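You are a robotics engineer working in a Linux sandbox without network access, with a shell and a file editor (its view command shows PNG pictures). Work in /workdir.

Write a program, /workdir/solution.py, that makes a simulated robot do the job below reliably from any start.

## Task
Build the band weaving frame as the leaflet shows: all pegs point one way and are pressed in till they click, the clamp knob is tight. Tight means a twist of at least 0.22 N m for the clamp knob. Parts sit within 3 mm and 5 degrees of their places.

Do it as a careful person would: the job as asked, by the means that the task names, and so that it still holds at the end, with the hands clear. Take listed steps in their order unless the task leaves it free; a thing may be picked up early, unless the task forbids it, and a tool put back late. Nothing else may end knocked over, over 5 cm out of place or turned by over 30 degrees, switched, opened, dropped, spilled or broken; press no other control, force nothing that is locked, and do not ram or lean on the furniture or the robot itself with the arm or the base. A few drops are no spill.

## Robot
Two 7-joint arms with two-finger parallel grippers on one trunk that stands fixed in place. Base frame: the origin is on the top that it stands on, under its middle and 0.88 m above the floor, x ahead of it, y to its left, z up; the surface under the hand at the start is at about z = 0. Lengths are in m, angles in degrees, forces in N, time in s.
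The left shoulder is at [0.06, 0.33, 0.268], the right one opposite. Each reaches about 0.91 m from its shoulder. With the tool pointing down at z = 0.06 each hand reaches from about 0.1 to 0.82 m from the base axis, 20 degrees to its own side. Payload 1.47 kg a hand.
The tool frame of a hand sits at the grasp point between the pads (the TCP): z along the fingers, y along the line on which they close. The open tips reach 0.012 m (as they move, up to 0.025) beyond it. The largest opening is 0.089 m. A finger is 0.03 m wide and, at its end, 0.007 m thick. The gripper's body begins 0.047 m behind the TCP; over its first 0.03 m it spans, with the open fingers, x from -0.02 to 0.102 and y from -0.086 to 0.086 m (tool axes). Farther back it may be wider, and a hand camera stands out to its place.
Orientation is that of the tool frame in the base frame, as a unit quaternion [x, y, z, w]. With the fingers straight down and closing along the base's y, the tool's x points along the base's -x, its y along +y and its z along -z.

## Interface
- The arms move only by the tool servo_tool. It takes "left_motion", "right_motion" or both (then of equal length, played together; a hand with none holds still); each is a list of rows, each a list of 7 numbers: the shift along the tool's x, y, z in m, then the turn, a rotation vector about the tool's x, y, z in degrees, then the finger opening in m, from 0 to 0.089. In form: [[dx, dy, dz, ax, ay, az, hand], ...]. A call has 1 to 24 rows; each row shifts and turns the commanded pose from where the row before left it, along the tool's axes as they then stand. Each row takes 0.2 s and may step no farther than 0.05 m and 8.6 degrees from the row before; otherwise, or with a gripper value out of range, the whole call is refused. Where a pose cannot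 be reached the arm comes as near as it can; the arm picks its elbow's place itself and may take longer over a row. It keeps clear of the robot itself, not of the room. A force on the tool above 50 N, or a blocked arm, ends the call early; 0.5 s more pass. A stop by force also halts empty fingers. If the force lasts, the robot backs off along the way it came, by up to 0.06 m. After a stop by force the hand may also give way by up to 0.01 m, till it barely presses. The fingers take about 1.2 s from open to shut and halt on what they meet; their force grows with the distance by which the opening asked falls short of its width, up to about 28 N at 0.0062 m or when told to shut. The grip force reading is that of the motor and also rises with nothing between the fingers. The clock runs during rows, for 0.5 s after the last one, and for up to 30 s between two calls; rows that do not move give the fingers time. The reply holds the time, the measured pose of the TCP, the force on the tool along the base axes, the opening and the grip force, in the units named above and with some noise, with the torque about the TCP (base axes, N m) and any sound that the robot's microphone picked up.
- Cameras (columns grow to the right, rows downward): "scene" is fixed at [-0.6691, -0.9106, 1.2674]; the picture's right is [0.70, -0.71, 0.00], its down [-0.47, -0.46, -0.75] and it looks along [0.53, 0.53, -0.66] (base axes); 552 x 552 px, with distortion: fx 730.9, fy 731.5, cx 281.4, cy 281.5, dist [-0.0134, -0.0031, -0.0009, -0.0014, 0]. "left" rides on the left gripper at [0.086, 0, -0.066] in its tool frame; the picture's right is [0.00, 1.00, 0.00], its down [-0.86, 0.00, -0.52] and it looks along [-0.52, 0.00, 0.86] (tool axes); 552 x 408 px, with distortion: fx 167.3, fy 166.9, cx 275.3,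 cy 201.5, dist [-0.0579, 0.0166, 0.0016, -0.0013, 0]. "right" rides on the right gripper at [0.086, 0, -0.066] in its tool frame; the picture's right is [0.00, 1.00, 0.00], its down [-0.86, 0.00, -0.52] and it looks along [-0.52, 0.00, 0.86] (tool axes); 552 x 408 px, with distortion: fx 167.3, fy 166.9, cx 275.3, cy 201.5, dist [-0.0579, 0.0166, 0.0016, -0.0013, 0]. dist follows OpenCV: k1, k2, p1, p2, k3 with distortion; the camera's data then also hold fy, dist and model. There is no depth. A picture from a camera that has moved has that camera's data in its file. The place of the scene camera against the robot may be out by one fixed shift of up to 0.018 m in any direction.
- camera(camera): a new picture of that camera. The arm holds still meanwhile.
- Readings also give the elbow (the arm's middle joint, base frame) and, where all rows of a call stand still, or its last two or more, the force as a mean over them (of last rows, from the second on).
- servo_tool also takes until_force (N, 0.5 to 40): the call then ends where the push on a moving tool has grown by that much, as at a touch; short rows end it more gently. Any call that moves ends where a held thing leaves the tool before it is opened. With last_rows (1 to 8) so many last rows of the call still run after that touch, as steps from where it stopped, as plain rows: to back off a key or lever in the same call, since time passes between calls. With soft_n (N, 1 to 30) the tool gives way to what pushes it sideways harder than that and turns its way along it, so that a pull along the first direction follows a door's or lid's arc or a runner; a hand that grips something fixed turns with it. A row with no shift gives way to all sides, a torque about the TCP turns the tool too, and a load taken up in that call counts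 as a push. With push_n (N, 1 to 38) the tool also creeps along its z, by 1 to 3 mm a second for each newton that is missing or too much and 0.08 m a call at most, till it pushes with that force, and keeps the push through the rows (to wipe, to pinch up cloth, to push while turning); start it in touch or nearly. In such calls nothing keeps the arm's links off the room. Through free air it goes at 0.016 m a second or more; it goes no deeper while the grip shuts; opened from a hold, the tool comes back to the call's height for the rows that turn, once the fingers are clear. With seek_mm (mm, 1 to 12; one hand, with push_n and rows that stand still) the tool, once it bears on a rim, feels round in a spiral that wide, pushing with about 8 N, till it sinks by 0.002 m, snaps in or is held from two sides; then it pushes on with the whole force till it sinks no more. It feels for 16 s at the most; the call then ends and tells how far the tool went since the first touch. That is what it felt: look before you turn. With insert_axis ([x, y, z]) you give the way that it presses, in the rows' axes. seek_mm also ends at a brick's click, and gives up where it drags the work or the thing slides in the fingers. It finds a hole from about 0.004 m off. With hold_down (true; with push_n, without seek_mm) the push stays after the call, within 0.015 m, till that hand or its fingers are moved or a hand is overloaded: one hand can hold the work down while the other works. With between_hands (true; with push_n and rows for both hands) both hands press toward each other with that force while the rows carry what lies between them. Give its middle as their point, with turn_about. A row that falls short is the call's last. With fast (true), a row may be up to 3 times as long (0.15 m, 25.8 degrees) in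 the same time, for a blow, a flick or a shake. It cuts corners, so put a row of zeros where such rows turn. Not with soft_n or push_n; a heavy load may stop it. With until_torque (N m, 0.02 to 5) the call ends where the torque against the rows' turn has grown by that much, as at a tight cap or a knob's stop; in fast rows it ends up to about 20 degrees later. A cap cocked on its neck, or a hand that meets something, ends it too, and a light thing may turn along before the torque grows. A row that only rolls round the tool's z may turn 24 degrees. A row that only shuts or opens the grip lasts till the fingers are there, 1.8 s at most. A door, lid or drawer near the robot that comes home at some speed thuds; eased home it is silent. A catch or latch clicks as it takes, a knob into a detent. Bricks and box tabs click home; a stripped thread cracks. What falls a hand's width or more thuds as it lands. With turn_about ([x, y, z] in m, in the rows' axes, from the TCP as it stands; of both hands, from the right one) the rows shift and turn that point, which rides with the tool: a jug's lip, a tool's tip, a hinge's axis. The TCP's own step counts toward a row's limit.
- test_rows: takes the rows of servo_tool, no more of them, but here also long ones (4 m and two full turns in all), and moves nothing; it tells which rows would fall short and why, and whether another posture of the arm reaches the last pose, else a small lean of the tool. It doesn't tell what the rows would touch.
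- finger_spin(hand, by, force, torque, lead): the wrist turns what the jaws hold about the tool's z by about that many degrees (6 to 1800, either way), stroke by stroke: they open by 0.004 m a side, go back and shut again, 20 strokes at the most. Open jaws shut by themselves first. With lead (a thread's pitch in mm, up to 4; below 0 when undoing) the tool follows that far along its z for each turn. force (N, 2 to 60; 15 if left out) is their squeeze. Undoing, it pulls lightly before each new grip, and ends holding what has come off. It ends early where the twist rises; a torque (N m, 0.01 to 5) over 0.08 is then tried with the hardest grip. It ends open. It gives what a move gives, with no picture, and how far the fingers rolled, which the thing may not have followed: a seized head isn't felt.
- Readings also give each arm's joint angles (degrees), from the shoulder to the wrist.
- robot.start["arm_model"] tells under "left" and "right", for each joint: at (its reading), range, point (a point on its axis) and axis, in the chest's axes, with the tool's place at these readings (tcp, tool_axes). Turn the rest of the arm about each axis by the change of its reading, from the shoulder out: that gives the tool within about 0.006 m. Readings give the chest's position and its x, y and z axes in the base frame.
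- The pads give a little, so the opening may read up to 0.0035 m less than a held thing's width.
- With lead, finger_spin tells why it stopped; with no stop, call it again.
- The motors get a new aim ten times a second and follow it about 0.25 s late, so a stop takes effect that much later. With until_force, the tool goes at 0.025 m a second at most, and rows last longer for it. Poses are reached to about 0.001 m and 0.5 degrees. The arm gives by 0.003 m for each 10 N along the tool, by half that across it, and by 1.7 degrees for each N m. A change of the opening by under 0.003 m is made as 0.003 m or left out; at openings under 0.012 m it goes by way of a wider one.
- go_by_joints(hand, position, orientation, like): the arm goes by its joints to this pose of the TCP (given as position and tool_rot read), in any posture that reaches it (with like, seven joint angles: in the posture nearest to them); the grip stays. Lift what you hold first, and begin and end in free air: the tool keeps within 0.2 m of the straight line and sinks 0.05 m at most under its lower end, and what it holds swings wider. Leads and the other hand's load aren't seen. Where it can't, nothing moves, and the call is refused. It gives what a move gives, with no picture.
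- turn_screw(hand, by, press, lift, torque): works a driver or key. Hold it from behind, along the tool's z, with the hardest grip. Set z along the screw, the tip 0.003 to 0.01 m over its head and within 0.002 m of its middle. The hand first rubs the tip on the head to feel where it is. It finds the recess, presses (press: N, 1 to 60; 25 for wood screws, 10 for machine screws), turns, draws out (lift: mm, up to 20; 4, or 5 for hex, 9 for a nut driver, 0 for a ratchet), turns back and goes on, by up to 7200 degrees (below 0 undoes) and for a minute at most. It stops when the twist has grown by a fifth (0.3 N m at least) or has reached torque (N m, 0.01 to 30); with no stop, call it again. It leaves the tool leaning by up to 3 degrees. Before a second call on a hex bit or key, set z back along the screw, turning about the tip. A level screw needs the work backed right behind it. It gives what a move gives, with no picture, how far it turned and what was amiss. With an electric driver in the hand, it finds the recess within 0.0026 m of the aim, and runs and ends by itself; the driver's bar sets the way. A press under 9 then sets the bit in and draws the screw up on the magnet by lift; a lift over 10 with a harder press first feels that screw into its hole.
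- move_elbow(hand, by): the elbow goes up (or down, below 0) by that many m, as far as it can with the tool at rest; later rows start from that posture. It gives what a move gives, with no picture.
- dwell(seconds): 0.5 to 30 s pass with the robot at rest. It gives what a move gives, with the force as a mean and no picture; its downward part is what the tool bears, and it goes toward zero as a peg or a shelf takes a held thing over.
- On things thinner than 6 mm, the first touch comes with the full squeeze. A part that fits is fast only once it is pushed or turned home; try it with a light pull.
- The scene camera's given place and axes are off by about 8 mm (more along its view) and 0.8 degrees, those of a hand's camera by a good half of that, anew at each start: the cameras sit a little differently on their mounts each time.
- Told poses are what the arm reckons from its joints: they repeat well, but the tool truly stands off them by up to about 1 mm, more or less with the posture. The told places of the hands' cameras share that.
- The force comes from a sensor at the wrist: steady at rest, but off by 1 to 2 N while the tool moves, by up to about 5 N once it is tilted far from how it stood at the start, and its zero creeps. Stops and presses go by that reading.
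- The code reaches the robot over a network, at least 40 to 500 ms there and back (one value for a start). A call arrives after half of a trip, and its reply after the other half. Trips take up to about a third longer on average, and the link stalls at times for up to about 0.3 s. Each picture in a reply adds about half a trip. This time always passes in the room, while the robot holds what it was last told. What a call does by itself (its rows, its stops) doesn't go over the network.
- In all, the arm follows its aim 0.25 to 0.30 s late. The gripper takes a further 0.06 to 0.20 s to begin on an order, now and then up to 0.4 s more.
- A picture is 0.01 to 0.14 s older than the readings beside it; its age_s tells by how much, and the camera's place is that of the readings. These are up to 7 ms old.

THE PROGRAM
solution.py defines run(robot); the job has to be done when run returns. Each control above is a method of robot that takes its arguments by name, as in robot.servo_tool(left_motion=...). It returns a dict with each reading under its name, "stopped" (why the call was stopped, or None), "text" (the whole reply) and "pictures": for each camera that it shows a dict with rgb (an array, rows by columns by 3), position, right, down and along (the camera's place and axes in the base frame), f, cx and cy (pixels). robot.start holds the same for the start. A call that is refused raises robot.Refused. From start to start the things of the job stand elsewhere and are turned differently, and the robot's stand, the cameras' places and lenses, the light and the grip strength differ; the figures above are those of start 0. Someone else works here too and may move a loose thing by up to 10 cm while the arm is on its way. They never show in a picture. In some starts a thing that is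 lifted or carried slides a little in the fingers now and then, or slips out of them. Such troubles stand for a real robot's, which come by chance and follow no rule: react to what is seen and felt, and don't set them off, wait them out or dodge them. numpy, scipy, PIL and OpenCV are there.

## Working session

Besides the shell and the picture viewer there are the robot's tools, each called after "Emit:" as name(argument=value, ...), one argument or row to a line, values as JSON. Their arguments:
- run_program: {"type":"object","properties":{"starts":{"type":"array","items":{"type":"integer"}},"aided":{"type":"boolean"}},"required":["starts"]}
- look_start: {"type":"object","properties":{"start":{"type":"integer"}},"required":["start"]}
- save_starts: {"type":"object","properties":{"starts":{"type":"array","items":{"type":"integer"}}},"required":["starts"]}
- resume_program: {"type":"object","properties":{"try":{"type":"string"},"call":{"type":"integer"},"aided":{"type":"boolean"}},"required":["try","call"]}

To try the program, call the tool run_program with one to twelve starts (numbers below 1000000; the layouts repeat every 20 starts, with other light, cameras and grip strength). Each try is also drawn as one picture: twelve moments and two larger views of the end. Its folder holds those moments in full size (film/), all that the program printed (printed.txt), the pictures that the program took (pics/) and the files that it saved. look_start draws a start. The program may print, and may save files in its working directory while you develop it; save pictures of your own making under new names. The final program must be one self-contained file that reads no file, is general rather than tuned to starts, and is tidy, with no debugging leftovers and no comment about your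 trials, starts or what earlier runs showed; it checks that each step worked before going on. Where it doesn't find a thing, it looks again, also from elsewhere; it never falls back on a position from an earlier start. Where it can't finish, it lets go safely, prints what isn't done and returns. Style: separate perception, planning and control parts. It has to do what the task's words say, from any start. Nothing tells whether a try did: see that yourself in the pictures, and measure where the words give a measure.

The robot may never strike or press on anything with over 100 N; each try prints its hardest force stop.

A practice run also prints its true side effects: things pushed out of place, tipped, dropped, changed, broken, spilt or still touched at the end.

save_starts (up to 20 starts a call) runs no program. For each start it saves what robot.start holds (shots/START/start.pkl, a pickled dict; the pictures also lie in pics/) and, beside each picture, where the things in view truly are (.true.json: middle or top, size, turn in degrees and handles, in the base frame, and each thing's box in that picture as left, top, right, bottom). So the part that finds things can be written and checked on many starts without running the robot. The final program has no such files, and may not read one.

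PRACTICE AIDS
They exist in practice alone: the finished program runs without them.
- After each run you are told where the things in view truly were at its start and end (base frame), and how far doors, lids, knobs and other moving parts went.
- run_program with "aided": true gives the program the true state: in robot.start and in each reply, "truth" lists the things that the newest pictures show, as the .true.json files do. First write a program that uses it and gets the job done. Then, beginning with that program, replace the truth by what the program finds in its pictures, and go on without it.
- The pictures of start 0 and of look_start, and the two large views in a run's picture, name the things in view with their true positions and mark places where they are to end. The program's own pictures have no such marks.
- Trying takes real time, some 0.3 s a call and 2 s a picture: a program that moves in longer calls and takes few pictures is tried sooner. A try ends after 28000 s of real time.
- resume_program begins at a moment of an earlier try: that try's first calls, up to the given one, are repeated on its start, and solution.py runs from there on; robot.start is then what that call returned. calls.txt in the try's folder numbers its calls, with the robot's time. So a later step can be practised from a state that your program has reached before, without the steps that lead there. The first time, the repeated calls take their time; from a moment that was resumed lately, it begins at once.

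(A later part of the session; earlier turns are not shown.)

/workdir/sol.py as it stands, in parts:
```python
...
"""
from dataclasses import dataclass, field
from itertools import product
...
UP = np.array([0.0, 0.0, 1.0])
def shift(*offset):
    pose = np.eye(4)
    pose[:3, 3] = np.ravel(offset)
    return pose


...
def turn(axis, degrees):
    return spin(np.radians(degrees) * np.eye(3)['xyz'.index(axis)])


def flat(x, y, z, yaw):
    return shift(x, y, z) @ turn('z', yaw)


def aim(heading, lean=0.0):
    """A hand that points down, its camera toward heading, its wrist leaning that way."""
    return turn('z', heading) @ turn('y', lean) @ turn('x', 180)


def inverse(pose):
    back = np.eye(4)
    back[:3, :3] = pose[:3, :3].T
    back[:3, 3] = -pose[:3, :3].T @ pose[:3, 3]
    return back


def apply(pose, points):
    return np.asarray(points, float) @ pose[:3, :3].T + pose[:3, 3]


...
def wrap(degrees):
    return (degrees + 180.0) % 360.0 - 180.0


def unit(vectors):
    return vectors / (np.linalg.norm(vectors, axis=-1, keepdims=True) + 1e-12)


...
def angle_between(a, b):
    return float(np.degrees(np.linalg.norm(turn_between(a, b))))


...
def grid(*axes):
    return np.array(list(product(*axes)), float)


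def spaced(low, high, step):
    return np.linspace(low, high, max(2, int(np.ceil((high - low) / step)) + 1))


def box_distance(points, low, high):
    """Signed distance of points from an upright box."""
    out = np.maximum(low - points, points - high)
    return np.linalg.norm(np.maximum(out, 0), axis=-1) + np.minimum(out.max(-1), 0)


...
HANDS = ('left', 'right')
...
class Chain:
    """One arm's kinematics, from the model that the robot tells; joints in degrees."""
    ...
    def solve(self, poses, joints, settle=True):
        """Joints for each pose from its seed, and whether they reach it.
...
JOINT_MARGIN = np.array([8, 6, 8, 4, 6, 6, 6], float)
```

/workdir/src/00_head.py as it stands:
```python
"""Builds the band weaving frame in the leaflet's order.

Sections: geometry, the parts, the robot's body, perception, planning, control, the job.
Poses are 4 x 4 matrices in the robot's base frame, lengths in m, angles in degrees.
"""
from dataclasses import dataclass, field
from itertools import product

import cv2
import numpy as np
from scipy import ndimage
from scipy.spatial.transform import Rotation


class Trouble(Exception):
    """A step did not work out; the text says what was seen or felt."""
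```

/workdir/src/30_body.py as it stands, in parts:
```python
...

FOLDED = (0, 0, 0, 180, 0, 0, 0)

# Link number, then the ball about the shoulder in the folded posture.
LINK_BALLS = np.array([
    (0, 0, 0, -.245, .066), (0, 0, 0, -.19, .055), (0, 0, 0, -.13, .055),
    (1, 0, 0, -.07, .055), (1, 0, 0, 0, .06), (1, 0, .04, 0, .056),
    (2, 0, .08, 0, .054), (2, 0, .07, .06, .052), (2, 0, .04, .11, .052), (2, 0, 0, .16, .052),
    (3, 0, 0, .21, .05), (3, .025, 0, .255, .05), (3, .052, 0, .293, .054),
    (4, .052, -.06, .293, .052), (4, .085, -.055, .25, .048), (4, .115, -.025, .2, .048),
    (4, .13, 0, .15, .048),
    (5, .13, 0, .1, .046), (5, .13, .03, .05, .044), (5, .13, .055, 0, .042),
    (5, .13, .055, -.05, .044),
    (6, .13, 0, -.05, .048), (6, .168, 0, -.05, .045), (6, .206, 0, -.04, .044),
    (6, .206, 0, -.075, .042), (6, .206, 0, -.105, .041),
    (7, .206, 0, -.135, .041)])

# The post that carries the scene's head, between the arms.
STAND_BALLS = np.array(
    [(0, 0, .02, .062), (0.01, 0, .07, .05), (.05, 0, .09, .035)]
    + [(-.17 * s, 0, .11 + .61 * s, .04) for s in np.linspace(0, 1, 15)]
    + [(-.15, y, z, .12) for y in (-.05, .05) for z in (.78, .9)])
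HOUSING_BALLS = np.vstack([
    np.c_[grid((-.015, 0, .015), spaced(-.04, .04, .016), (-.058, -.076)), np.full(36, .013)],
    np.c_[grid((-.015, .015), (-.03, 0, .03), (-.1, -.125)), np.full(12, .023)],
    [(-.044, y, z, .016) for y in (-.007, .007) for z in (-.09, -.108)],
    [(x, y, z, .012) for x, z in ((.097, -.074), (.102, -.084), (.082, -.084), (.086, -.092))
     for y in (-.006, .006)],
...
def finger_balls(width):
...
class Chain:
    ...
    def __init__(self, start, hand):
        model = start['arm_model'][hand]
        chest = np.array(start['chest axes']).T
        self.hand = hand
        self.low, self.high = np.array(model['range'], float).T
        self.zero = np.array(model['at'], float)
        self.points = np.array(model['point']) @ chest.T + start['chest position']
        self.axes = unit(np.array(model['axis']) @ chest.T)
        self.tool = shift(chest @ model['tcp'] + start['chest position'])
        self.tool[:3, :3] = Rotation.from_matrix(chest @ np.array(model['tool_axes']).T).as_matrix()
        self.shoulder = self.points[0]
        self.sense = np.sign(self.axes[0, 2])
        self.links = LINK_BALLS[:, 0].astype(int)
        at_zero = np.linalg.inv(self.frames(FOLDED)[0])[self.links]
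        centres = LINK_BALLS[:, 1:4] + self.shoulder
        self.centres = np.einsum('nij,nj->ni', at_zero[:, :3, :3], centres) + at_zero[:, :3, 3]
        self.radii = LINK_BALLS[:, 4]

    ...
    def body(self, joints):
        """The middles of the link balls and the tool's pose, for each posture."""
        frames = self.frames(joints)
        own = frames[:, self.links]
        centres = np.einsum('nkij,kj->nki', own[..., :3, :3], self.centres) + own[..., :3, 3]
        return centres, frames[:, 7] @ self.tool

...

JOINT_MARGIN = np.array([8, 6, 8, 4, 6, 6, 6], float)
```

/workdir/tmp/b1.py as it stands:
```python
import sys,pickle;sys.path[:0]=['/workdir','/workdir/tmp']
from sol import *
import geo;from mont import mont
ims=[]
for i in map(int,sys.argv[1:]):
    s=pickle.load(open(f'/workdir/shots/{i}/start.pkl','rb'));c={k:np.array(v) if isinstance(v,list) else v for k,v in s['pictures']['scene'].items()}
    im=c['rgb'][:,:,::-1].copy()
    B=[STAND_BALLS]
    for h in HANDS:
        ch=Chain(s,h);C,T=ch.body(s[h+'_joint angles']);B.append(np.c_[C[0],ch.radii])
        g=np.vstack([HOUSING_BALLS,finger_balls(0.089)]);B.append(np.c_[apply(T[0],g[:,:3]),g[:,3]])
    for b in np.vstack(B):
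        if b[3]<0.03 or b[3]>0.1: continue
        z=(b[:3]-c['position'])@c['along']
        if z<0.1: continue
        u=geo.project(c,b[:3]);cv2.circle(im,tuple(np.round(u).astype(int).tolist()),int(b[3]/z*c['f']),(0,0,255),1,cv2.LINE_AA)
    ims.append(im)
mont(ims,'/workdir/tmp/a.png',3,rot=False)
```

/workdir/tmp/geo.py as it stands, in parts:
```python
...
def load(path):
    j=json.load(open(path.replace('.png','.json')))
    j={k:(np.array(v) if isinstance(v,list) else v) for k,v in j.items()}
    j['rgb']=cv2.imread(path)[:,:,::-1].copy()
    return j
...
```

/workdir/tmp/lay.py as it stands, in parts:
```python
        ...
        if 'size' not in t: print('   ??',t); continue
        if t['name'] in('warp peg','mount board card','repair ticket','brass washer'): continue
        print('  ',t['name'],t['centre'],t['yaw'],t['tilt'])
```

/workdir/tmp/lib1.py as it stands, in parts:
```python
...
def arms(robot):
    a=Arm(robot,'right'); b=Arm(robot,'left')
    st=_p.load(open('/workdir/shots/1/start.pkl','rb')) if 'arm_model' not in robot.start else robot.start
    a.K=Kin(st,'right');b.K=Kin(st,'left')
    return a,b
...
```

View /workdir/tmp/a.png

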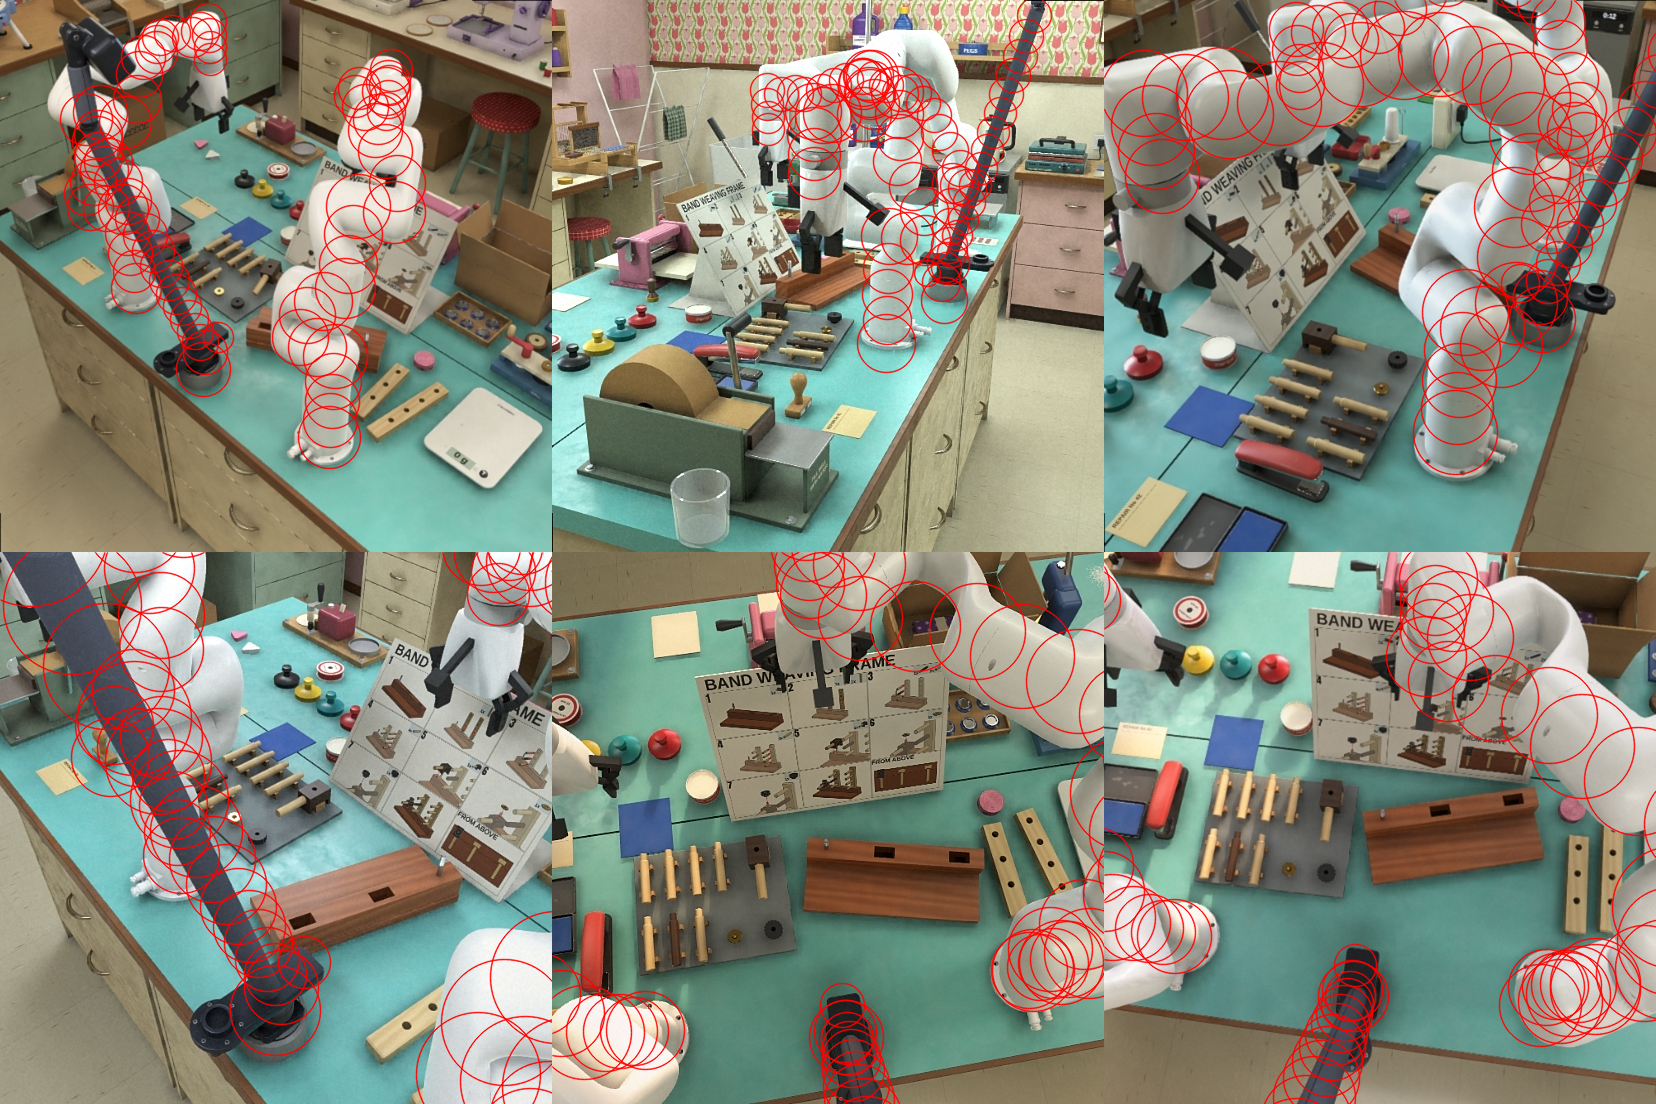

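```bash
cd /workdir; sed -i 's/centres = LINK_BALLS\[:, 1:4\] + self.shoulder/centres = LINK_BALLS[:, 1:4] * (1, self.sense, 1) + self.shoulder/; s/(5, .13, .03, .05, .044), (5, .13, .055, 0, .042)/(5, .13, -.03, .05, .044), (5, .13, -.055, 0, .042)/; s/(5, .13, .055, -.05, .044)/(5, .13, -.055, -.05, .044)/; s/about the shoulder in the folded posture/about the right shoulder in the folded posture/' src/30_body.py; cat src/[0-9]*.py > sol.py; python3 tmp/b1.py 0 2 7 11 13 16
```

```text
(no output)
```

View /workdir/tmp/a.png

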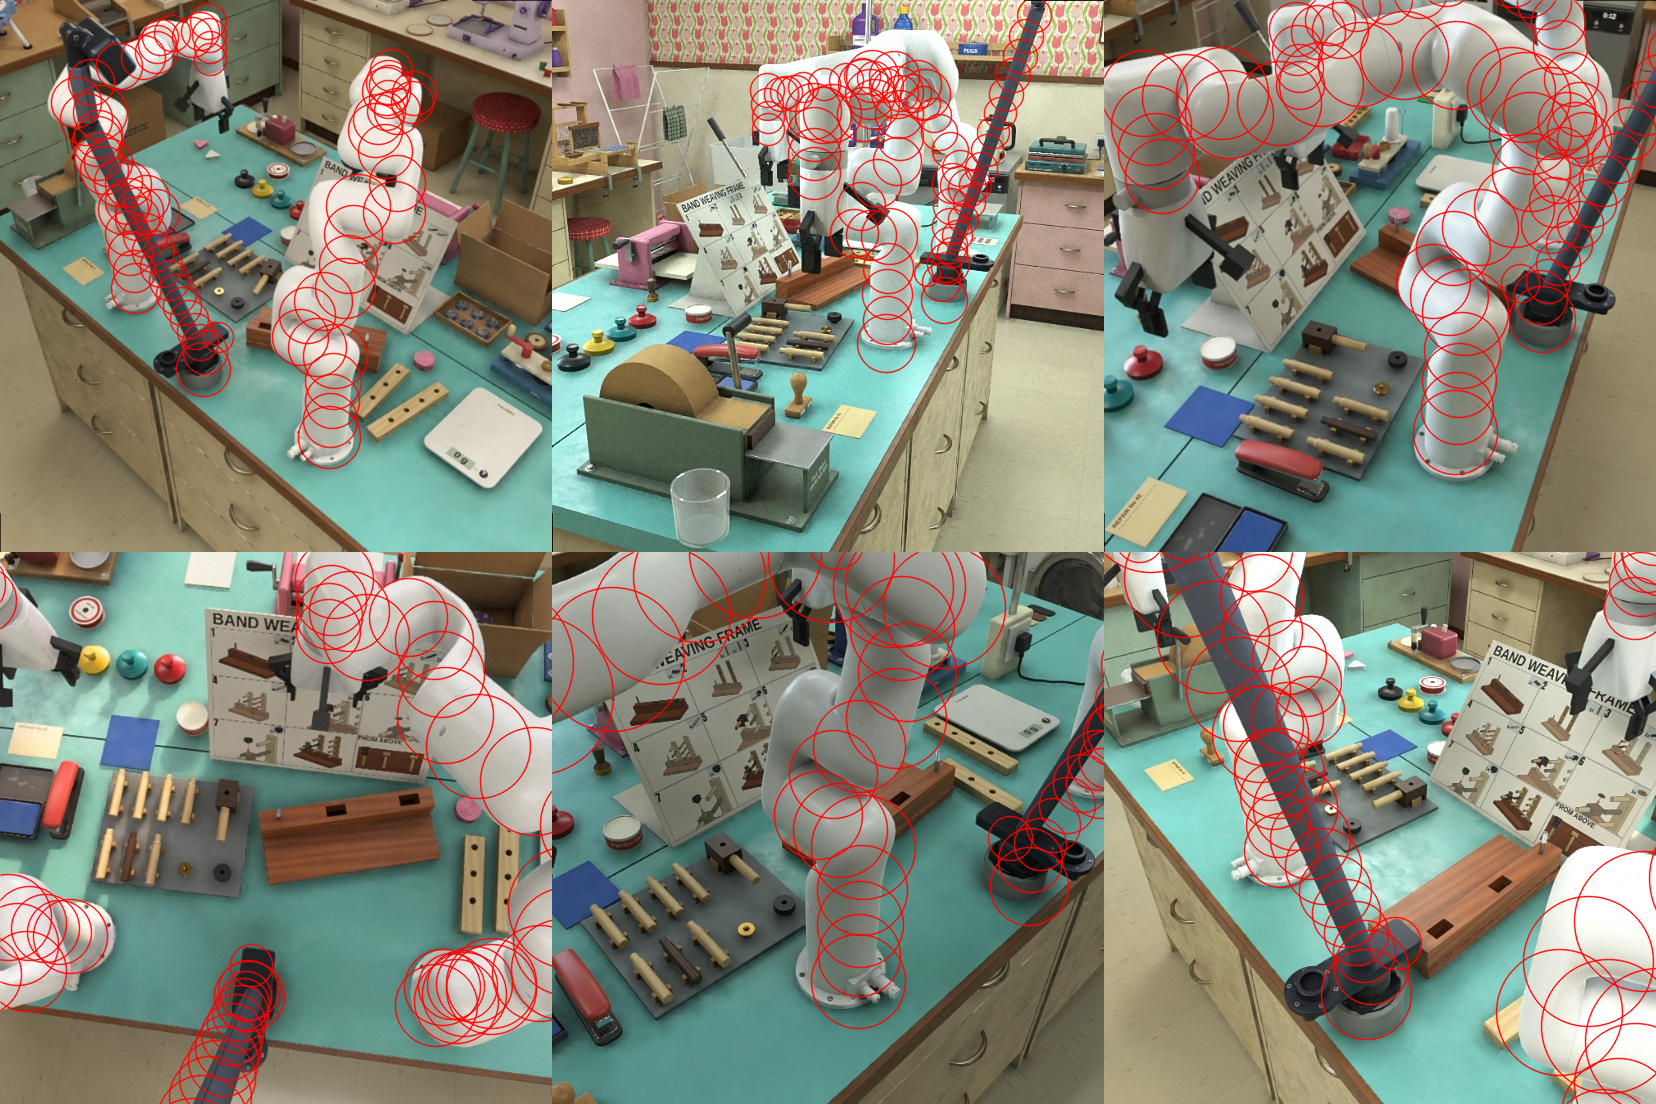

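```bash
cd /workdir; python3 - <<'EOF'
import re
s=open('src/30_body.py').read()
a=s.index('LINK_BALLS = '); b=s.index('# The post that carries')
s=s[:a]+'''LINK_BALLS = np.array([
    (0, 0, 0, -.255, .064), (0, 0, 0, -.21, .052), (0, 0, 0, -.17, .052), (0, 0, 0, -.13, .052),
    (1, 0, 0, -.07, .055), (1, 0, 0, 0, .06), (1, 0, .04, 0, .056),
    (2, 0, .08, 0, .054), (2, 0, .075, .05, .052), (2, 0, .075, .1, .048), (2, 0, .02, .11, .054),
    (2, 0, 0, .16, .052),
    (3, 0, 0, .21, .05), (3, .025, 0, .255, .05), (3, .052, 0, .293, .054),
    (4, .052, -.06, .293, .052), (4, .1, -.06, .26, .05), (4, .12, -.025, .215, .05),
    (4, .13, 0, .15, .048),
    (5, .13, 0, .1, .046), (5, .13, -.03, .05, .044), (5, .13, -.055, 0, .042),
    (5, .13, -.06, -.055, .044),
    (6, .13, 0, -.05, .048), (6, .168, 0, -.05, .045), (6, .206, 0, -.04, .044),
    (6, .206, 0, -.075, .042), (6, .206, 0, -.105, .041),
    (7, .206, 0, -.135, .041)])

'''+s[b:]
s=s.replace("\n\nJOINT_MARGIN = np.array([8, 6, 8, 4, 6, 6, 6], float)\n","")
s=s.replace("FOLDED = (0, 0, 0, 180, 0, 0, 0)\n","FOLDED = (0, 0, 0, 180, 0, 0, 0)\nJOINT_MARGIN = np.array([8, 6, 8, 4, 6, 6, 6], float)\n")
s=s.replace("# The post that carries the scene's head, between the arms.","# The stand between the arms.")
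open('src/30_body.py','w').write(s)
EOF
cat > src/20_parts.py <<'EOF'


# ======================================================================================
# The parts. Each has its axes as in the built frame: x along the rail from the stud to
# the tall post, y from the pegs' heads to the posts, z up.
# ======================================================================================

RAIL_Y, RAIL_TOP, PLATE_TOP = 0.042, 0.0615, 0.0215
STUD_X, STUD_TOP = -0.125, 0.106
MORTISE_X = {'short post': -0.02, 'tall post': 0.115}
MORTISE_DEPTH = 0.032
POST_LENGTH = {'short post': 0.18, 'tall post': 0.215}
HOLES = {'short post': (0.058, 0.108, 0.158), 'tall post': (0.055, 0.101, 0.147, 0.193)}
POST_FACE = 0.01
PEG_END, TENON = 0.047, 0.014
BLOCK_HEIGHT, WASHER_HEIGHT, KNOB_HEIGHT = 0.024, 0.003, 0.02
TRAY_TOP = 0.008
CRADLES = [(-0.116 + 0.046 * k, y, 0.0245) for y, count in ((0.06, 4), (-0.06, 3))
           for k in range(count)]
BLOCK_REST, WASHER_STAND = (0.0944, 0.0755, 0.026), (0.0345, -0.0695, 0.017)


def line(a, b, step=0.008):
    """Points along a straight edge, each with the edge's direction."""
    a, b = np.array(a, float), np.array(b, float)
    count = int(np.clip(np.linalg.norm(b - a) / step, 3, 16))
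    share = (np.arange(count)[:, None] + 1) / (count + 1)
    return np.hstack([a + share * (b - a), np.tile(unit(b - a), (count, 1))])


def outline(corners):
    return np.vstack([line(a, b) for a, b in zip(corners, corners[1:] + corners[:1])])


def ring(centre, axis, radius, count=12):
    first = unit(np.cross(axis, (0.3, 0.5, 0.8)))
    second = np.cross(axis, first)
    angle = np.arange(count)[:, None] * 2 * np.pi / count
    return np.hstack([centre + radius * (np.cos(angle) * first + np.sin(angle) * second),
                      np.cos(angle) * second - np.sin(angle) * first])


def prism(profile, half_length):
    """The edges of a (y, z) profile drawn out along x."""
    ends = [outline([(x, y, z) for y, z in profile]) for x in (-half_length, half_length)]
    return np.vstack(ends + [line((-half_length, y, z), (half_length, y, z)) for y, z in profile])


def slab(half_length, y0, y1, z0, z1):
    return prism([(y0, z0), (y1, z0), (y1, z1), (y0, z1)], half_length)


class Shape:
    """Solid boxes (low, high), solid rods (start, end, radius) and the edges that show."""

    def __init__(self, name, boxes=(), rods=(), edges=(), holes=(), skin=()):
        self.name = name
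        self.boxes = [np.array(box, float) for box in boxes]
        self.rods = [(np.array(a, float), np.array(b, float), radius) for a, b, radius in rods]
        self.holes = np.array([centre for centre, _, _ in holes], float).reshape(-1, 3)
        rims = [ring(np.array(centre), axis, radius, 10) for centre, axis, radius in holes]
        self.edges = np.vstack([np.zeros((0, 6)), *edges, *rims])
        self.skin = list(skin)
        self.solids = list(self.boxes)
        for a, b, radius in self.rods:
            girth = radius * (1 - abs(unit(b - a)))
            self.solids.append(np.array([np.minimum(a, b) - girth, np.maximum(a, b) + girth]))
        self.low, self.high = np.min(self.solids, (0, 1)), np.max(self.solids, (0, 1))
        self.middle = (self.low + self.high) / 2
        self.corners = grid(*zip(self.low, self.high))
        balls = []
        for low, high in self.solids:
            radius = float(np.clip(min(high - low) / 2, 0.003, 0.011))
            centres = grid(*(spaced(lo + radius, hi - radius, 0.02) if hi - lo > 2.1 * radius
                             else [(lo + hi) / 2] for lo, hi in zip(low, high)))
            balls.append(np.c_[centres, np.full(len(centres), radius)])
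        self.balls = np.vstack(balls)


def post_shape(name):
    length = POST_LENGTH[name]
    return Shape(name, boxes=[((-.018, -POST_FACE, 0), (.018, POST_FACE, length))],
                 edges=[slab(.018, -POST_FACE, POST_FACE, 0, length)],
                 holes=[((0, -POST_FACE, z), (0, 1, 0), .0062) for z in HOLES[name]])


def peg_shape(name):
    shoulder = (0, PEG_END - TENON, 0)
    return Shape(name, rods=[((0, -PEG_END, 0), shoulder, .008), (shoulder, (0, PEG_END, 0), .006)])


BASE = Shape(
    'base',
    boxes=[((-.16, -.065, 0), (.16, .065, PLATE_TOP)), ((-.16, .023, 0), (.16, .061, RAIL_TOP))],
    rods=[((STUD_X, RAIL_Y, RAIL_TOP), (STUD_X, RAIL_Y, STUD_TOP), .004)],
    edges=[prism([(-.065, 0), (.065, 0), (.065, PLATE_TOP), (.061, PLATE_TOP), (.061, RAIL_TOP),
                  (.023, RAIL_TOP), (.023, PLATE_TOP), (-.065, PLATE_TOP)], .16)]
    + [outline([(x + dx * .0184, RAIL_Y + dy * .0103, RAIL_TOP)
                for dx, dy in ((-1, -1), (1, -1), (1, 1), (-1, 1))]) for x in MORTISE_X.values()])
POSTS = {name: post_shape(name) for name in POST_LENGTH}
WARP_PEG, DARK_PEG = peg_shape('warp peg'), peg_shape('dark peg')
BLOCK = Shape(
    'tension block',
    boxes=[((-.018, -.0265, 0), (.018, .0265, BLOCK_HEIGHT)),
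           ((-.018, -.0265, -.014), (.018, -.02, 0)), ((-.018, .02, -.014), (.018, .0265, 0))],
    rods=[((0, -.0895, .012), (0, -.0265, .012), .008)],
    edges=[prism([(-.0265, -.014), (-.02, -.014), (-.02, 0), (.02, 0), (.02, -.014), (.0265, -.014),
                  (.0265, BLOCK_HEIGHT), (-.0265, BLOCK_HEIGHT)], .018)],
    holes=[((0, 0, BLOCK_HEIGHT), UP, .0045)])
WASHER = Shape('washer', rods=[((0, 0, 0), (0, 0, WASHER_HEIGHT), .0125)],
               holes=[((0, 0, WASHER_HEIGHT), UP, .0045)])
KNOB = Shape('clamp knob', rods=[((0, 0, .007), (0, 0, KNOB_HEIGHT), .0165), ((0, 0, 0), (0, 0, .007), .01)],
             holes=[((0, 0, KNOB_HEIGHT), UP, .004)])
TRAY = Shape(
    'tray',
    boxes=[((-.139, -.11, 0), (.139, .11, TRAY_TOP)),
           (np.add(BLOCK_REST, (-.022, -.012, -.018)), np.add(BLOCK_REST, (.022, .012, 0))),
           (np.add(WASHER_STAND, (-.007, -.007, -.009)), np.add(WASHER_STAND, (.007, .007, 0)))]
    + [((x - .013, y + dy - .003, TRAY_TOP), (x + .013, y + dy + .003, .023))
       for x, y, _ in CRADLES for dy in (-.026, .02)],
    edges=[outline([(x * .139, y * .11, TRAY_TOP) for x, y in ((-1, -1), (1, -1), (1, 1), (-1, 1))])])

# The leaflet's card leans back; its z runs up the card.
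LEAFLET_LEAN = turn('x', -30)
LEAFLET = Shape('leaflet', boxes=[((-.21, 0, 0), (.21, .03, .306))],
                edges=[outline([(-.21, 0, 0), (.21, 0, 0), (.21, 0, .306), (-.21, 0, .306)])])

# Where each part belongs, from the base or, for a peg, from its post.
POST_SEAT = {name: shift(x, RAIL_Y, RAIL_TOP - MORTISE_DEPTH) for name, x in MORTISE_X.items()}
BLOCK_SEAT = shift(STUD_X, RAIL_Y, RAIL_TOP)
WASHER_SEAT = BLOCK_SEAT @ shift(0, 0, BLOCK_HEIGHT)
KNOB_SEAT = WASHER_SEAT @ shift(0, 0, WASHER_HEIGHT)


def peg_seat(height):
    return shift(0, TENON - POST_FACE - PEG_END, height)


@dataclass(eq=False)
class Thing:
    """A thing in the room; one that rides on a carrier has its pose from that."""
    shape: Shape
    offset: np.ndarray
    carrier: object = None

    @property
    def pose(self):
        return self.offset if self.carrier is None else self.carrier.pose @ self.offset

    def put(self, pose, carrier=None):
        self.carrier = carrier
        self.offset = pose if carrier is None else inverse(carrier.pose) @ pose

    @property
    def middle(self):
        return apply(self.pose, self.shape.middle)
EOF
cat > src/50_planning.py <<'EOF'


# ======================================================================================
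# Planning
# ======================================================================================

TRAVEL_GAP = 0.015


@dataclass(eq=False)
class Limb:
    """What the planner knows of an arm; what it holds rides on it."""
    chain: Chain
    joints: np.ndarray
    width: float
    pose: np.ndarray

    @property
    def hand(self):
        return self.chain.hand

    def balls(self):
        centres, tool = self.chain.body(self.joints)
        hand = np.vstack([HOUSING_BALLS, finger_balls(self.width)])
        return np.vstack([np.c_[centres[0], self.chain.radii],
                          np.c_[apply(tool[0], hand[:, :3]), hand[:, 3]]])


class Room:
    """All that stands in the way: things, the clutter about them, and the robot."""

    def __init__(self, limbs):
        self.limbs = limbs
        self.things = []
        self.clutter = None

    def standing(self):
        return [thing for thing in self.things if not isinstance(thing.carrier, Limb)]

    def held_by(self, limb):
        return next((thing for thing in self.things if thing.carrier is limb), None)

    def gap(self, centres, radii, things, cluttered=True):
        """The least gap from each set of balls to the table, the clutter and the things."""
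        gaps = centres[..., 2] - radii
        if self.clutter is not None and cluttered:
            gaps = np.minimum(gaps, self.clutter.gap(centres) - radii)
        radii = np.broadcast_to(radii, gaps.shape)
        for thing in things:
            local = apply(inverse(thing.pose), centres)
            near = box_distance(local, thing.shape.low, thing.shape.high) - radii < 0.04
            if near.any():
                inside = np.min([box_distance(local[near], *solid) for solid in thing.shape.solids], 0)
                gaps[near] = np.minimum(gaps[near], inside - radii[near])
        return np.minimum(gaps.min(-1), 0.04)

    def hand_gap(self, tools, width, load=None, touched=(), without=()):
        """The gap around a hand at these poses; its fingers may meet the touched things."""
        things = [thing for thing in self.standing() if thing not in without]
        others = [thing for thing in things if thing not in touched]
        sets = [(HOUSING_BALLS + (0, 0, 0, 0.002), things), (finger_balls(width), others)]
        if load is not None:
            sets.append((load, others))
        return np.min([self.gap(spread(tools, balls), balls[:, 3], among) for balls, among in sets], 0)

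    def arm_gap(self, limb, joints, width, load=None, without=(), partner=None):
        """The gap around an arm's links, and from its hand and load to the robot."""
        centres, tools = limb.chain.body(joints)
        links, radii = limb.chain.links, limb.chain.radii
        things = [thing for thing in self.standing() if thing not in without]
        gaps = self.gap(centres[:, links > 2], radii[links > 2] + 0.004, things)
        hand = np.vstack([HOUSING_BALLS[::3], HOUSING_BALLS[48:], finger_balls(width)[::2]]
                         + ([] if load is None else [load]))
        hand_centres = spread(tools, hand)
        if partner is None:
            partner = next(other for other in self.limbs.values() if other is not limb)
        fixed = np.vstack([STAND_BALLS, partner.balls()])
        moving = np.concatenate([centres[:, links > 1], hand_centres], 1)
        pairs = [(moving, np.r_[radii[links > 1], hand[:, 3]], fixed[None, :, :3], fixed[:, 3] + 0.004),
                 (centres[:, links > 4], radii[links > 4] - 0.012, centres[:, links < 3], radii[links < 3]),
                 (hand_centres, hand[:, 3], centres[:, links < 6], radii[links < 6])]
        for a, a_radii, b, b_radii in pairs:
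            square = (a * a).sum(-1)[:, :, None] + (b * b).sum(-1)[:, None] - 2 * a @ b.transpose(0, 2, 1)
            apart = np.sqrt(np.maximum(square, 0)) - a_radii[:, None] - b_radii
            gaps = np.minimum(gaps, apart.min((1, 2)))
        return gaps


def spread(tools, balls):
    return np.einsum('nij,kj->nki', tools[:, :3, :3], balls[:, :3]) + tools[:, None, :3, 3]


def load_balls(shape, grip):
    """A held part's balls in the tool's frame; grip is the tool's pose in the part's."""
    return np.c_[apply(inverse(grip), shape.balls[:, :3]), shape.balls[:, 3]]
EOF
cat src/[0-9]*.py > sol.py; python3 -c "
import sol; print([ (s.name,len(s.balls),len(s.edges)) for s in (sol.BASE,sol.BLOCK,sol.WARP_PEG,sol.KNOB,sol.WASHER,*sol.POSTS.values())])"
```

```text
[('base', 211, 256), ('tension block', 28, 104), ('warp peg', 7, 0), ('clamp knob', 8, 10), ('washer', 4, 10), ('short post', 18, 122), ('tall post', 22, 132)]
```

```bash
cd /workdir; cat >> src/50_planning.py <<'EOF'


@dataclass(eq=False)
class Course:
    """A hand's straight way from a hover pose in free air to its work, the last pose."""
    poses: list
    width: float
    cost: float = 0.0
    load: np.ndarray = None
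    grip: np.ndarray = None
    limb: Limb = None
    joints: np.ndarray = None


def posture_cost(chain, joints):
    """Higher near the joints' ends, with the elbow aside and with the wrist bent back."""
    slack = np.minimum(joints - chain.low, chain.high - joints) - JOINT_MARGIN
    cramped = np.maximum(0, 1 - slack / (25, 25, 25, 8, 25, 15, 20)) ** 2
    return (0.6 * cramped.sum(-1) + 0.3 * (joints[..., 2] / 60) ** 2 + 0.1 * (joints[..., 4] / 90) ** 2
            + 0.7 * np.clip((20 - joints[..., 5]) / 20, 0, 1))


def workable(room, limb, courses, touched=(), without=(), partner=None):
    """Those of the courses that the arm can follow clear of everything, cheapest first."""
    chain, kept = limb.chain, []
    for course in courses:
        poses = np.array(course.poses)
        span = np.linalg.norm(poses[:, :3, 3] - 0.247 * poses[:, :3, 2] - chain.shoulder, axis=1)
        if span.max() > 0.73 or span.min() < 0.12:
            continue
        if room.hand_gap(poses, course.width, course.load, touched, without).min() < 0:
            continue
        if room.hand_gap(poses[:1], course.width, course.load, (), without)[0] >= TRAVEL_GAP:
            kept.append(course)
    if not kept:
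        return []
    seeds = np.array([chain.seeds(course.poses[-1]) for course in kept])
    owner = np.repeat(np.arange(len(kept)), seeds.shape[1])
    poses = np.array([course.poses for course in kept])
    joints, reached = chain.solve(poses[owner, -1], seeds.reshape(-1, 7))
    _, distinct = np.unique(np.c_[owner, np.round(joints / 20)][reached], axis=0, return_index=True)
    owner, track = owner[reached][distinct], joints[reached][distinct][:, None]
    for k in range(poses.shape[1] - 2, -1, -1):
        if len(owner):
            joints, reached = chain.solve(poses[owner, k], track[:, 0], settle=False)
            reached &= abs(joints - track[:, 0]).max(1) < 25 + angle_between(poses[0, k], poses[0, k + 1])
            owner, track = owner[reached], np.concatenate([joints[:, None], track], 1)[reached]
    found = []
    for index in np.unique(owner):
        course, tracks = kept[index], track[owner == index]
        gaps = room.arm_gap(limb, tracks.reshape(-1, 7), course.width, course.load, without, partner)
        gaps = gaps.reshape(len(tracks), -1)
        costs = posture_cost(chain, tracks).max(1) + 0.6 * np.maximum(0, 1 - gaps.min(1) / 0.03)
        costs[(gaps.min(1) < 0.003) | (gaps[:, 0] < 0.008)] = np.inf
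        if np.isfinite(costs.min()):
            found.append(replace(course, limb=limb, joints=tracks[costs.argmin()],
                                 cost=course.cost + costs.min()))
    return sorted(found, key=lambda course: course.cost)
EOF
sed -i 's/from dataclasses import dataclass, field/from dataclasses import dataclass, replace/' src/00_head.py
cat src/[0-9]*.py > sol.py; cat > tmp/study.py <<'EOF'
import sys,pickle,time;sys.path[:0]=['/workdir','/workdir/tmp']
from sol import *
np.set_printoptions(precision=2,suppress=True,linewidth=200)
s=pickle.load(open(f'/workdir/shots/1/start.pkl','rb'))
limbs={}
for h in HANDS:
    ch=Chain(s,h);q=np.array([-50,-25,0,115,0,88,0.]);limbs[h]=Limb(ch,q,0.03,ch.pose(q))
L,R=limbs['left'],limbs['right']
def best(c): return c[0].cost if c else 9
def study(off,x,y,yaw,verbose=False):
    room=Room(limbs);base=Thing(BASE,flat(x,y+off,0,yaw))
    room.things=[base,Thing(LEAFLET,flat(0.435,-0.055+off,0,-90)@LEAFLET_LEAN),Thing(TRAY,flat(0.275,0.21+off,0,-88))]
    out={}
    for n in POSTS:
        goal=base.pose@POST_SEAT[n];cs=[]
        for lean in (30,45,60):
            for side in (0,180):
                g=shift(0,0,POST_LENGTH[n]-0.045)@turn('x',lean)@aim(-90+side)@shift(0,0,-0.018)
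                t=goal@g;cs.append(Course([shift(0,0,0.06)@t,t],0.036,0,load_balls(POSTS[n],g),(lean,side)))
        for l in (L,R):
            c=workable(room,l,cs,touched=[base]);out[n[0]+l.hand[0]]=best(c)
            if verbose and c: print(n,l.hand,c[0].grip,c[0].joints[-1].round(),round(c[0].cost,2))
        room.things.append(Thing(POSTS[n],POST_SEAT[n],base))
    posts=room.things[-2:];pc=[];hc=[]
    for post in posts:
        for h in HOLES[post.shape.name][::len(HOLES[post.shape.name])-1]:
            goal=post.pose@peg_seat(h);cs=[]
            for lean in (10,):
                g=shift(0,-0.003,0)@aim(-90,lean)@shift(0,0,-0.013);t=goal@g
                cs.append(Course([goal@shift(0,-0.04,0.005)@g,t],0.016,0,load_balls(WARP_PEG,g)))
            c=workable(room,L,cs,touched=[post]);pc.append(best(c))
            if not c: hc.append(9);continue
            P=Limb(L.chain,c[0].joints[-1],0.016,c[0].poses[-1]);cs=[]
            for az in range(0,181,30):
                for lean in (30,45,60,75):
                    for roll in (0,90,180,270):
                        o=aim(az,lean)@turn('z',roll);fb=finger_balls(0.0);fb=fb[fb[:,2]>0.015];p=apply(o,fb[:,:3]);k=np.argmin(p[:,1]-fb[:,3]);tip=p[k]-[0,fb[k,3],0]
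                        t=post.pose@shift(np.array([0,0.01,h])-tip)@o
                        cs.append(Course([shift(post.pose[:3,1]*0.025)@t,t],0.0,0,None,(az,lean,roll)))
            d=workable(room,R,cs,touched=[post],partner=P);hc.append(best(d))
            if verbose: print(h,c[0].joints[-1].round(),round(c[0].cost,2),'hold',len(d),[(e.grip,round(e.cost,2)) for e in d[:3]],d[0].joints[-1].round() if d else '')
    out['peg']=max(pc);out['hold']=max(hc)
    cs=[]
    for side in (90,-90):
        g=shift(0,0,0.026)@aim(side);t=base.pose@BLOCK_SEAT@g;cs.append(Course([shift(0,0,0.08)@t,t],0.05,0,load_balls(BLOCK,g)))
    out['block']=best(workable(room,L,cs,touched=[base]))
    return out
if __name__=='__main__':
  for yaw in (-70,-90,-110,-130,-150,-180):
    for x in (0.24,0.29):
        t=time.time();print(yaw,x,end=' ')
        for off in (0,0.1,0.2):
            o=study(off,x,-0.12,yaw);print(' |',' '.join(f'{k}{v:.1f}' for k,v in o.items()),end='')
        print(' ',round(time.time()-t),flush=True)
EOF
python3 tmp/study.py
```

```text
-70 0.24  | sl0.0 sr0.1 tl0.0 tr0.6 peg9.0 hold9.0 block9.0 | sl0.0 sr0.0 tl0.0 tr0.0 peg9.0 hold9.0 block9.0 | sl0.0 sr0.0 tl0.0 tr0.0 peg9.0 hold9.0 block9.0  5
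-70 0.29  | sl0.0 sr0.0 tl0.0 tr0.1 peg9.0 hold9.0 block9.0 | sl0.0 sr0.0 tl0.0 tr0.0 peg9.0 hold9.0 block9.0 | sl0.0 sr0.0 tl0.0 tr0.0 peg9.0 hold9.0 block9.0  5
-90 0.24  | sl0.0 sr0.0 tl9.0 tr0.6 peg9.0 hold9.0 block9.0 | sl0.0 sr0.0 tl0.0 tr0.0 peg9.0 hold9.0 block9.0 | sl0.0 sr0.0 tl0.0 tr0.0 peg9.0 hold9.0 block9.0  5
-90 0.29  | sl0.0 sr0.0 tl0.0 tr0.3 peg9.0 hold9.0 block9.0 | sl0.0 sr0.0 tl0.0 tr0.0 peg9.0 hold9.0 block9.0 | sl0.0 sr0.0 tl0.0 tr0.0 peg9.0 hold9.0 block9.0  5
-110 0.24  | sl0.0 sr0.0 tl9.0 tr0.1 peg9.0 hold9.0 block9.0 | sl0.0 sr0.0 tl0.0 tr0.0 peg9.0 hold9.0 block9.0 | sl0.0 sr0.0 tl0.0 tr0.0 peg9.0 hold9.0 block9.0  5
-110 0.29  | sl0.0 sr0.0 tl0.3 tr0.1 peg9.0 hold9.0 block9.0 | sl0.0 sr0.0 tl0.0 tr0.0 peg9.0 hold9.0 block9.0 | sl0.0 sr0.0 tl0.0 tr0.0 peg9.0 hold9.0 block9.0  5
-130 0.24  | sl0.0 sr0.0 tl9.0 tr0.0 peg9.0 hold9.0 block9.0 | sl0.1 sr0.0 tl0.0 tr0.0 peg9.0 hold9.0 block9.0 | sl0.1 sr0.0 tl0.0 tr0.0 peg9.0 hold9.0 block9.0  5
-130 0.29  | sl0.1 sr0.0 tl9.0 tr0.0 peg9.0 hold9.0 block9.0 | sl0.2 sr0.0 tl0.0 tr0.0 peg9.0 hold9.0 block9.0 | sl0.1 sr0.0 tl0.0 tr0.0 peg9.0 hold9.0 block9.0  5
-150 0.24  | sl0.3 sr0.0 tl9.0 tr0.0 peg9.0 hold9.0 block9.0 | sl0.3 sr0.0 tl0.0 tr0.0 peg9.0 hold9.0 block9.0 | sl0.1 sr0.0 tl0.0 tr0.0 peg9.0 hold9.0 block9.0  5
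-150 0.29  | sl0.3 sr0.0 tl0.4 tr0.0 peg9.0 hold9.0 block9.0 | sl0.3 sr0.0 tl0.0 tr0.0 peg9.0 hold9.0 block9.0 | sl0.0 sr0.0 tl0.0 tr0.0 peg9.0 hold9.0 block9.0  6
-180 0.24  | sl0.0 sr0.0 tl0.3 tr0.0 peg9.0 hold9.0 block9.0 | sl0.0 sr0.0 tl0.0 tr0.0 peg9.0 hold9.0 block9.0 | sl0.0 sr0.0 tl0.3 tr0.3 peg9.0 hold9.0 block9.0  6
-180 0.29  | sl0.0 sr0.0 tl0.0 tr0.0 peg9.0 hold9.0 block9.0 | sl0.0 sr0.0 tl0.0 tr0.0 peg9.0 hold9.0 block9.0 | sl0.0 sr0.0 tl0.0 tr0.0 peg9.0 hold9.0 block9.0  6
```

```bash
cd /workdir
python3 - <<'EOF'
s=open('src/50_planning.py').read()
s=s.replace("""        if room.hand_gap(poses[:1], course.width, course.load, (), without)[0] >= TRAVEL_GAP:
            kept.append(course)
""","""        hovers = np.array([shift(0, 0, rise) @ poses[0] for rise in np.arange(0, 0.17, 0.02)])
        gaps = room.hand_gap(hovers, course.width, course.load, (), without)
        first = int(np.argmax(gaps >= TRAVEL_GAP))
        if gaps[first] >= TRAVEL_GAP and gaps[:first + 1].min() > 0:
            kept.append(replace(course, poses=[hovers[first], *course.poses]))
""")
s=s.replace("abs(joints - track[:, 0]).max(1) < 25 + angle_between(poses[0, k], poses[0, k + 1])","abs(joints - track[:, 0]).max(1) < 45")
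open('src/50_planning.py','w').write(s)
s=open('tmp/study.py').read()
s=s.replace("g=shift(0,-0.003,0)@aim(-90,lean)@shift(0,0,-0.013)","g=shift(0,-0.03,0)@aim(-90,lean)@shift(0,0,-0.019)")
s=s.replace("for side in (0,180):","for side in (0,):")
open('tmp/study.py','w').write(s)
EOF
cat src/[0-9]*.py > sol.py; python3 tmp/study.py
```

```text
-70 0.24  | sl0.0 sr0.1 tl9.0 tr0.8 peg9.0 hold9.0 block0.0 | sl0.0 sr0.0 tl0.0 tr0.0 peg9.0 hold9.0 block0.0 | sl0.0 sr0.0 tl0.0 tr0.0 peg0.2 hold0.0 block0.6  7
-70 0.29  | sl0.0 sr0.0 tl0.0 tr0.5 peg9.0 hold9.0 block0.0 | sl0.0 sr0.0 tl0.0 tr0.0 peg0.3 hold0.0 block0.0 | sl0.0 sr0.0 tl0.0 tr0.0 peg0.0 hold0.1 block0.0  7
-90 0.24  | sl0.0 sr0.0 tl9.0 tr0.6 peg9.0 hold9.0 block0.0 | sl0.0 sr0.0 tl0.0 tr0.0 peg0.4 hold0.0 block0.0 | sl0.0 sr0.0 tl0.0 tr0.0 peg0.3 hold0.0 block0.0  9
-90 0.29  | sl0.0 sr0.0 tl0.3 tr0.3 peg9.0 hold9.0 block0.0 | sl0.0 sr0.0 tl0.0 tr0.0 peg0.0 hold0.1 block0.0 | sl0.0 sr0.0 tl0.0 tr0.0 peg0.0 hold0.3 block0.0  7
-110 0.24  | sl0.0 sr0.0 tl9.0 tr0.1 peg9.0 hold9.0 block0.0 | sl0.0 sr0.0 tl0.0 tr0.0 peg0.3 hold0.0 block0.0 | sl0.0 sr0.0 tl0.0 tr0.0 peg9.0 hold9.0 block0.0  8
-110 0.29  | sl0.0 sr0.0 tl0.3 tr0.1 peg9.0 hold9.0 block0.0 | sl0.0 sr0.0 tl0.0 tr0.0 peg0.0 hold0.0 block0.0 | sl0.0 sr0.0 tl0.0 tr0.0 peg0.2 hold0.0 block0.0  8
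-130 0.24  | sl0.0 sr0.0 tl9.0 tr0.0 peg9.0 hold9.0 block0.0 | sl0.1 sr0.0 tl0.0 tr0.0 peg9.0 hold9.0 block0.0 | sl0.1 sr0.0 tl0.0 tr0.0 peg0.8 hold0.0 block0.0  8
-130 0.29  | sl0.1 sr0.0 tl9.0 tr0.0 peg9.0 hold9.0 block0.0 | sl0.2 sr0.0 tl0.0 tr0.0 peg0.2 hold0.0 block0.0 | sl0.3 sr0.0 tl0.0 tr0.0 peg0.8 hold0.0 block0.0  8
-150 0.24  | sl0.6 sr0.0 tl9.0 tr0.0 peg9.0 hold9.0 block0.0 | sl0.7 sr0.0 tl0.0 tr0.0 peg9.0 hold9.0 block0.0 | sl0.1 sr0.0 tl0.0 tr0.0 peg0.9 hold0.0 block0.0  10
-150 0.29  | sl1.3 sr0.0 tl0.8 tr0.0 peg1.7 hold0.0 block0.0 | sl0.5 sr0.0 tl0.1 tr0.0 peg0.6 hold0.0 block0.0 | sl0.0 sr0.0 tl0.1 tr0.0 peg0.7 hold0.0 block0.0  10
-180 0.24  | sl0.0 sr0.0 tl0.3 tr0.0 peg0.6 hold0.0 block0.0 | sl0.0 sr0.0 tl0.1 tr0.0 peg0.5 hold0.0 block0.0 | sl0.0 sr0.0 tl0.3 tr0.3 peg1.8 hold0.1 block0.0  11
-180 0.29  | sl0.0 sr0.0 tl0.0 tr0.0 peg0.2 hold0.0 block0.0 | sl0.0 sr0.0 tl0.0 tr0.0 peg0.0 hold0.0 block0.0 | sl0.0 sr0.0 tl0.0 tr0.0 peg1.5 hold0.0 block0.0  11
```

```bash
cd /workdir; cat > tmp/study2.py <<'EOF'
from study import *
def pegs(off,x,y,yaw,limb):
    room=Room(limbs);base=Thing(BASE,flat(x,y+off,0,yaw))
    room.things=[base,Thing(LEAFLET,flat(0.435,-0.055+off,0,-90)@LEAFLET_LEAN)]+[Thing(POSTS[n],POST_SEAT[n],base) for n in POSTS]
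    cs=[]
    for post in room.things[-2:]:
        for h in HOLES[post.shape.name][::len(HOLES[post.shape.name])-1]:
            goal=post.pose@peg_seat(h)
            g=shift(0,-0.03,0)@aim(-90,10)@shift(0,0,-0.019);t=goal@g
            cs.append(Course([goal@shift(0,-0.04,0.005)@g,t],0.016,0,load_balls(WARP_PEG,g)))
    c=workable(room,limb,cs,touched=room.things[-2:])
    return max(k.cost for k in c) if len(c)==4 else 9
yaws=list(range(-60,-421,-20))
for off in (0,0.1,0.2):
  for limb in (L,R):
    print(off,limb.hand,'    ',' '.join(f'{wrap(y):4.0f}' for y in yaws))
    for x in (0.25,0.28,0.32):
        row=[]
        for yaw in yaws:
            c=apply(flat(x,0,0,yaw),BASE.corners)
            if c[:,0].max()>0.428: row.append('   -');continue
            y=0.058-c[:,1].max() if limb is L else -0.12
            row.append(f'{pegs(off,x,y,yaw,limb):4.1f}')
        print('     ',x,'  ',' '.join(row),flush=True)
EOF
cd tmp; python3 study2.py
```

```text
0 left       -60  -80 -100 -120 -140 -160 -180  160  140  120  100   80   60   40   20    0  -20  -40  -60
      0.25     9.0  9.0  9.0  9.0  9.0  0.8  0.4  0.0  0.0  0.0  0.0  0.0  0.0  0.0  0.0  0.0  9.0  9.0  9.0
      0.28     9.0  9.0  9.0  9.0    -    -    -    -    -  0.0  0.0  0.0  0.0    -    -    -    -    -  9.0
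      0.32       -  9.0  9.0    -    -    -    -    -    -    -  0.0  9.0    -    -    -    -    -    -    -
0 right       -60  -80 -100 -120 -140 -160 -180  160  140  120  100   80   60   40   20    0  -20  -40  -60
      0.25     1.9  9.0  1.9  1.3  0.8  0.0  0.0  0.0  0.0  0.0  0.0  0.0  0.0  0.0  0.1  0.7  1.7  1.7  1.9
      0.28     1.0  1.9  1.7  0.9    -    -    -    -    -  0.0  0.0  0.0  0.0    -    -    -    -    -  1.0
      0.32       -  1.7  1.0    -    -    -    -    -    -    -  0.0  9.0    -    -    -    -    -    -    -
0.1 left       -60  -80 -100 -120 -140 -160 -180  160  140  120  100   80   60   40   20    0  -20  -40  -60
      0.25     9.0  0.2  0.0  9.0  9.0  1.0  1.8  1.2  0.1  0.0  0.0  0.0  0.0  0.0  0.0  0.0  0.0  0.0  9.0
      0.28     0.2  0.0  0.0  0.2    -    -    -    -    -  0.0  0.0  0.0  0.0    -    -    -    -    -  0.2
      0.32       -  0.0  0.0    -    -    -    -    -    -    -  0.0  9.0    -    -    -    -    -    -    -
0.1 right       -60  -80 -100 -120 -140 -160 -180  160  140  120  100   80   60   40   20    0  -20  -40  -60
      0.25     0.7  0.7  0.2  9.0  0.4  9.0  0.3  0.0  0.0  0.0  0.0  0.0  0.0  0.0  0.0  0.0  0.3  0.2  0.7
      0.28     0.4  0.4  0.1  0.2    -    -    -    -    -  0.0  0.0  0.0  0.0    -    -    -    -    -  0.4
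      0.32       -  0.1  0.0    -    -    -    -    -    -    -  0.0  9.0    -    -    -    -    -    -    -
0.2 left       -60  -80 -100 -120 -140 -160 -180  160  140  120  100   80   60   40   20    0  -20  -40  -60
      0.25     0.0  0.0  9.0  0.7  1.0  9.0  9.0  1.7  1.1  0.2  0.0  0.0  0.0  0.0  0.0  0.0  0.0  0.0  0.0
      0.28     0.0  0.0  0.2  0.6    -    -    -    -    -  0.0  0.0  0.0  0.0    -    -    -    -    -  0.0
      0.32       -  0.0  0.0    -    -    -    -    -    -    -  0.0  9.0    -    -    -    -    -    -    -
0.2 right       -60  -80 -100 -120 -140 -160 -180  160  140  120  100   80   60   40   20    0  -20  -40  -60
      0.25     0.0  0.0  9.0  0.4  9.0  9.0  9.0  9.0  9.0  0.2  0.0  0.0  0.0  0.0  0.0  0.0  0.8  0.8  0.0
      0.28     0.1  0.0  0.0  0.4    -    -    -    -    -  0.0  0.0  0.0  0.0    -    -    -    -    -  0.1
      0.32       -  0.0  0.0    -    -    -    -    -    -    -  0.0  9.0    -    -    -    -    -    -    -
```

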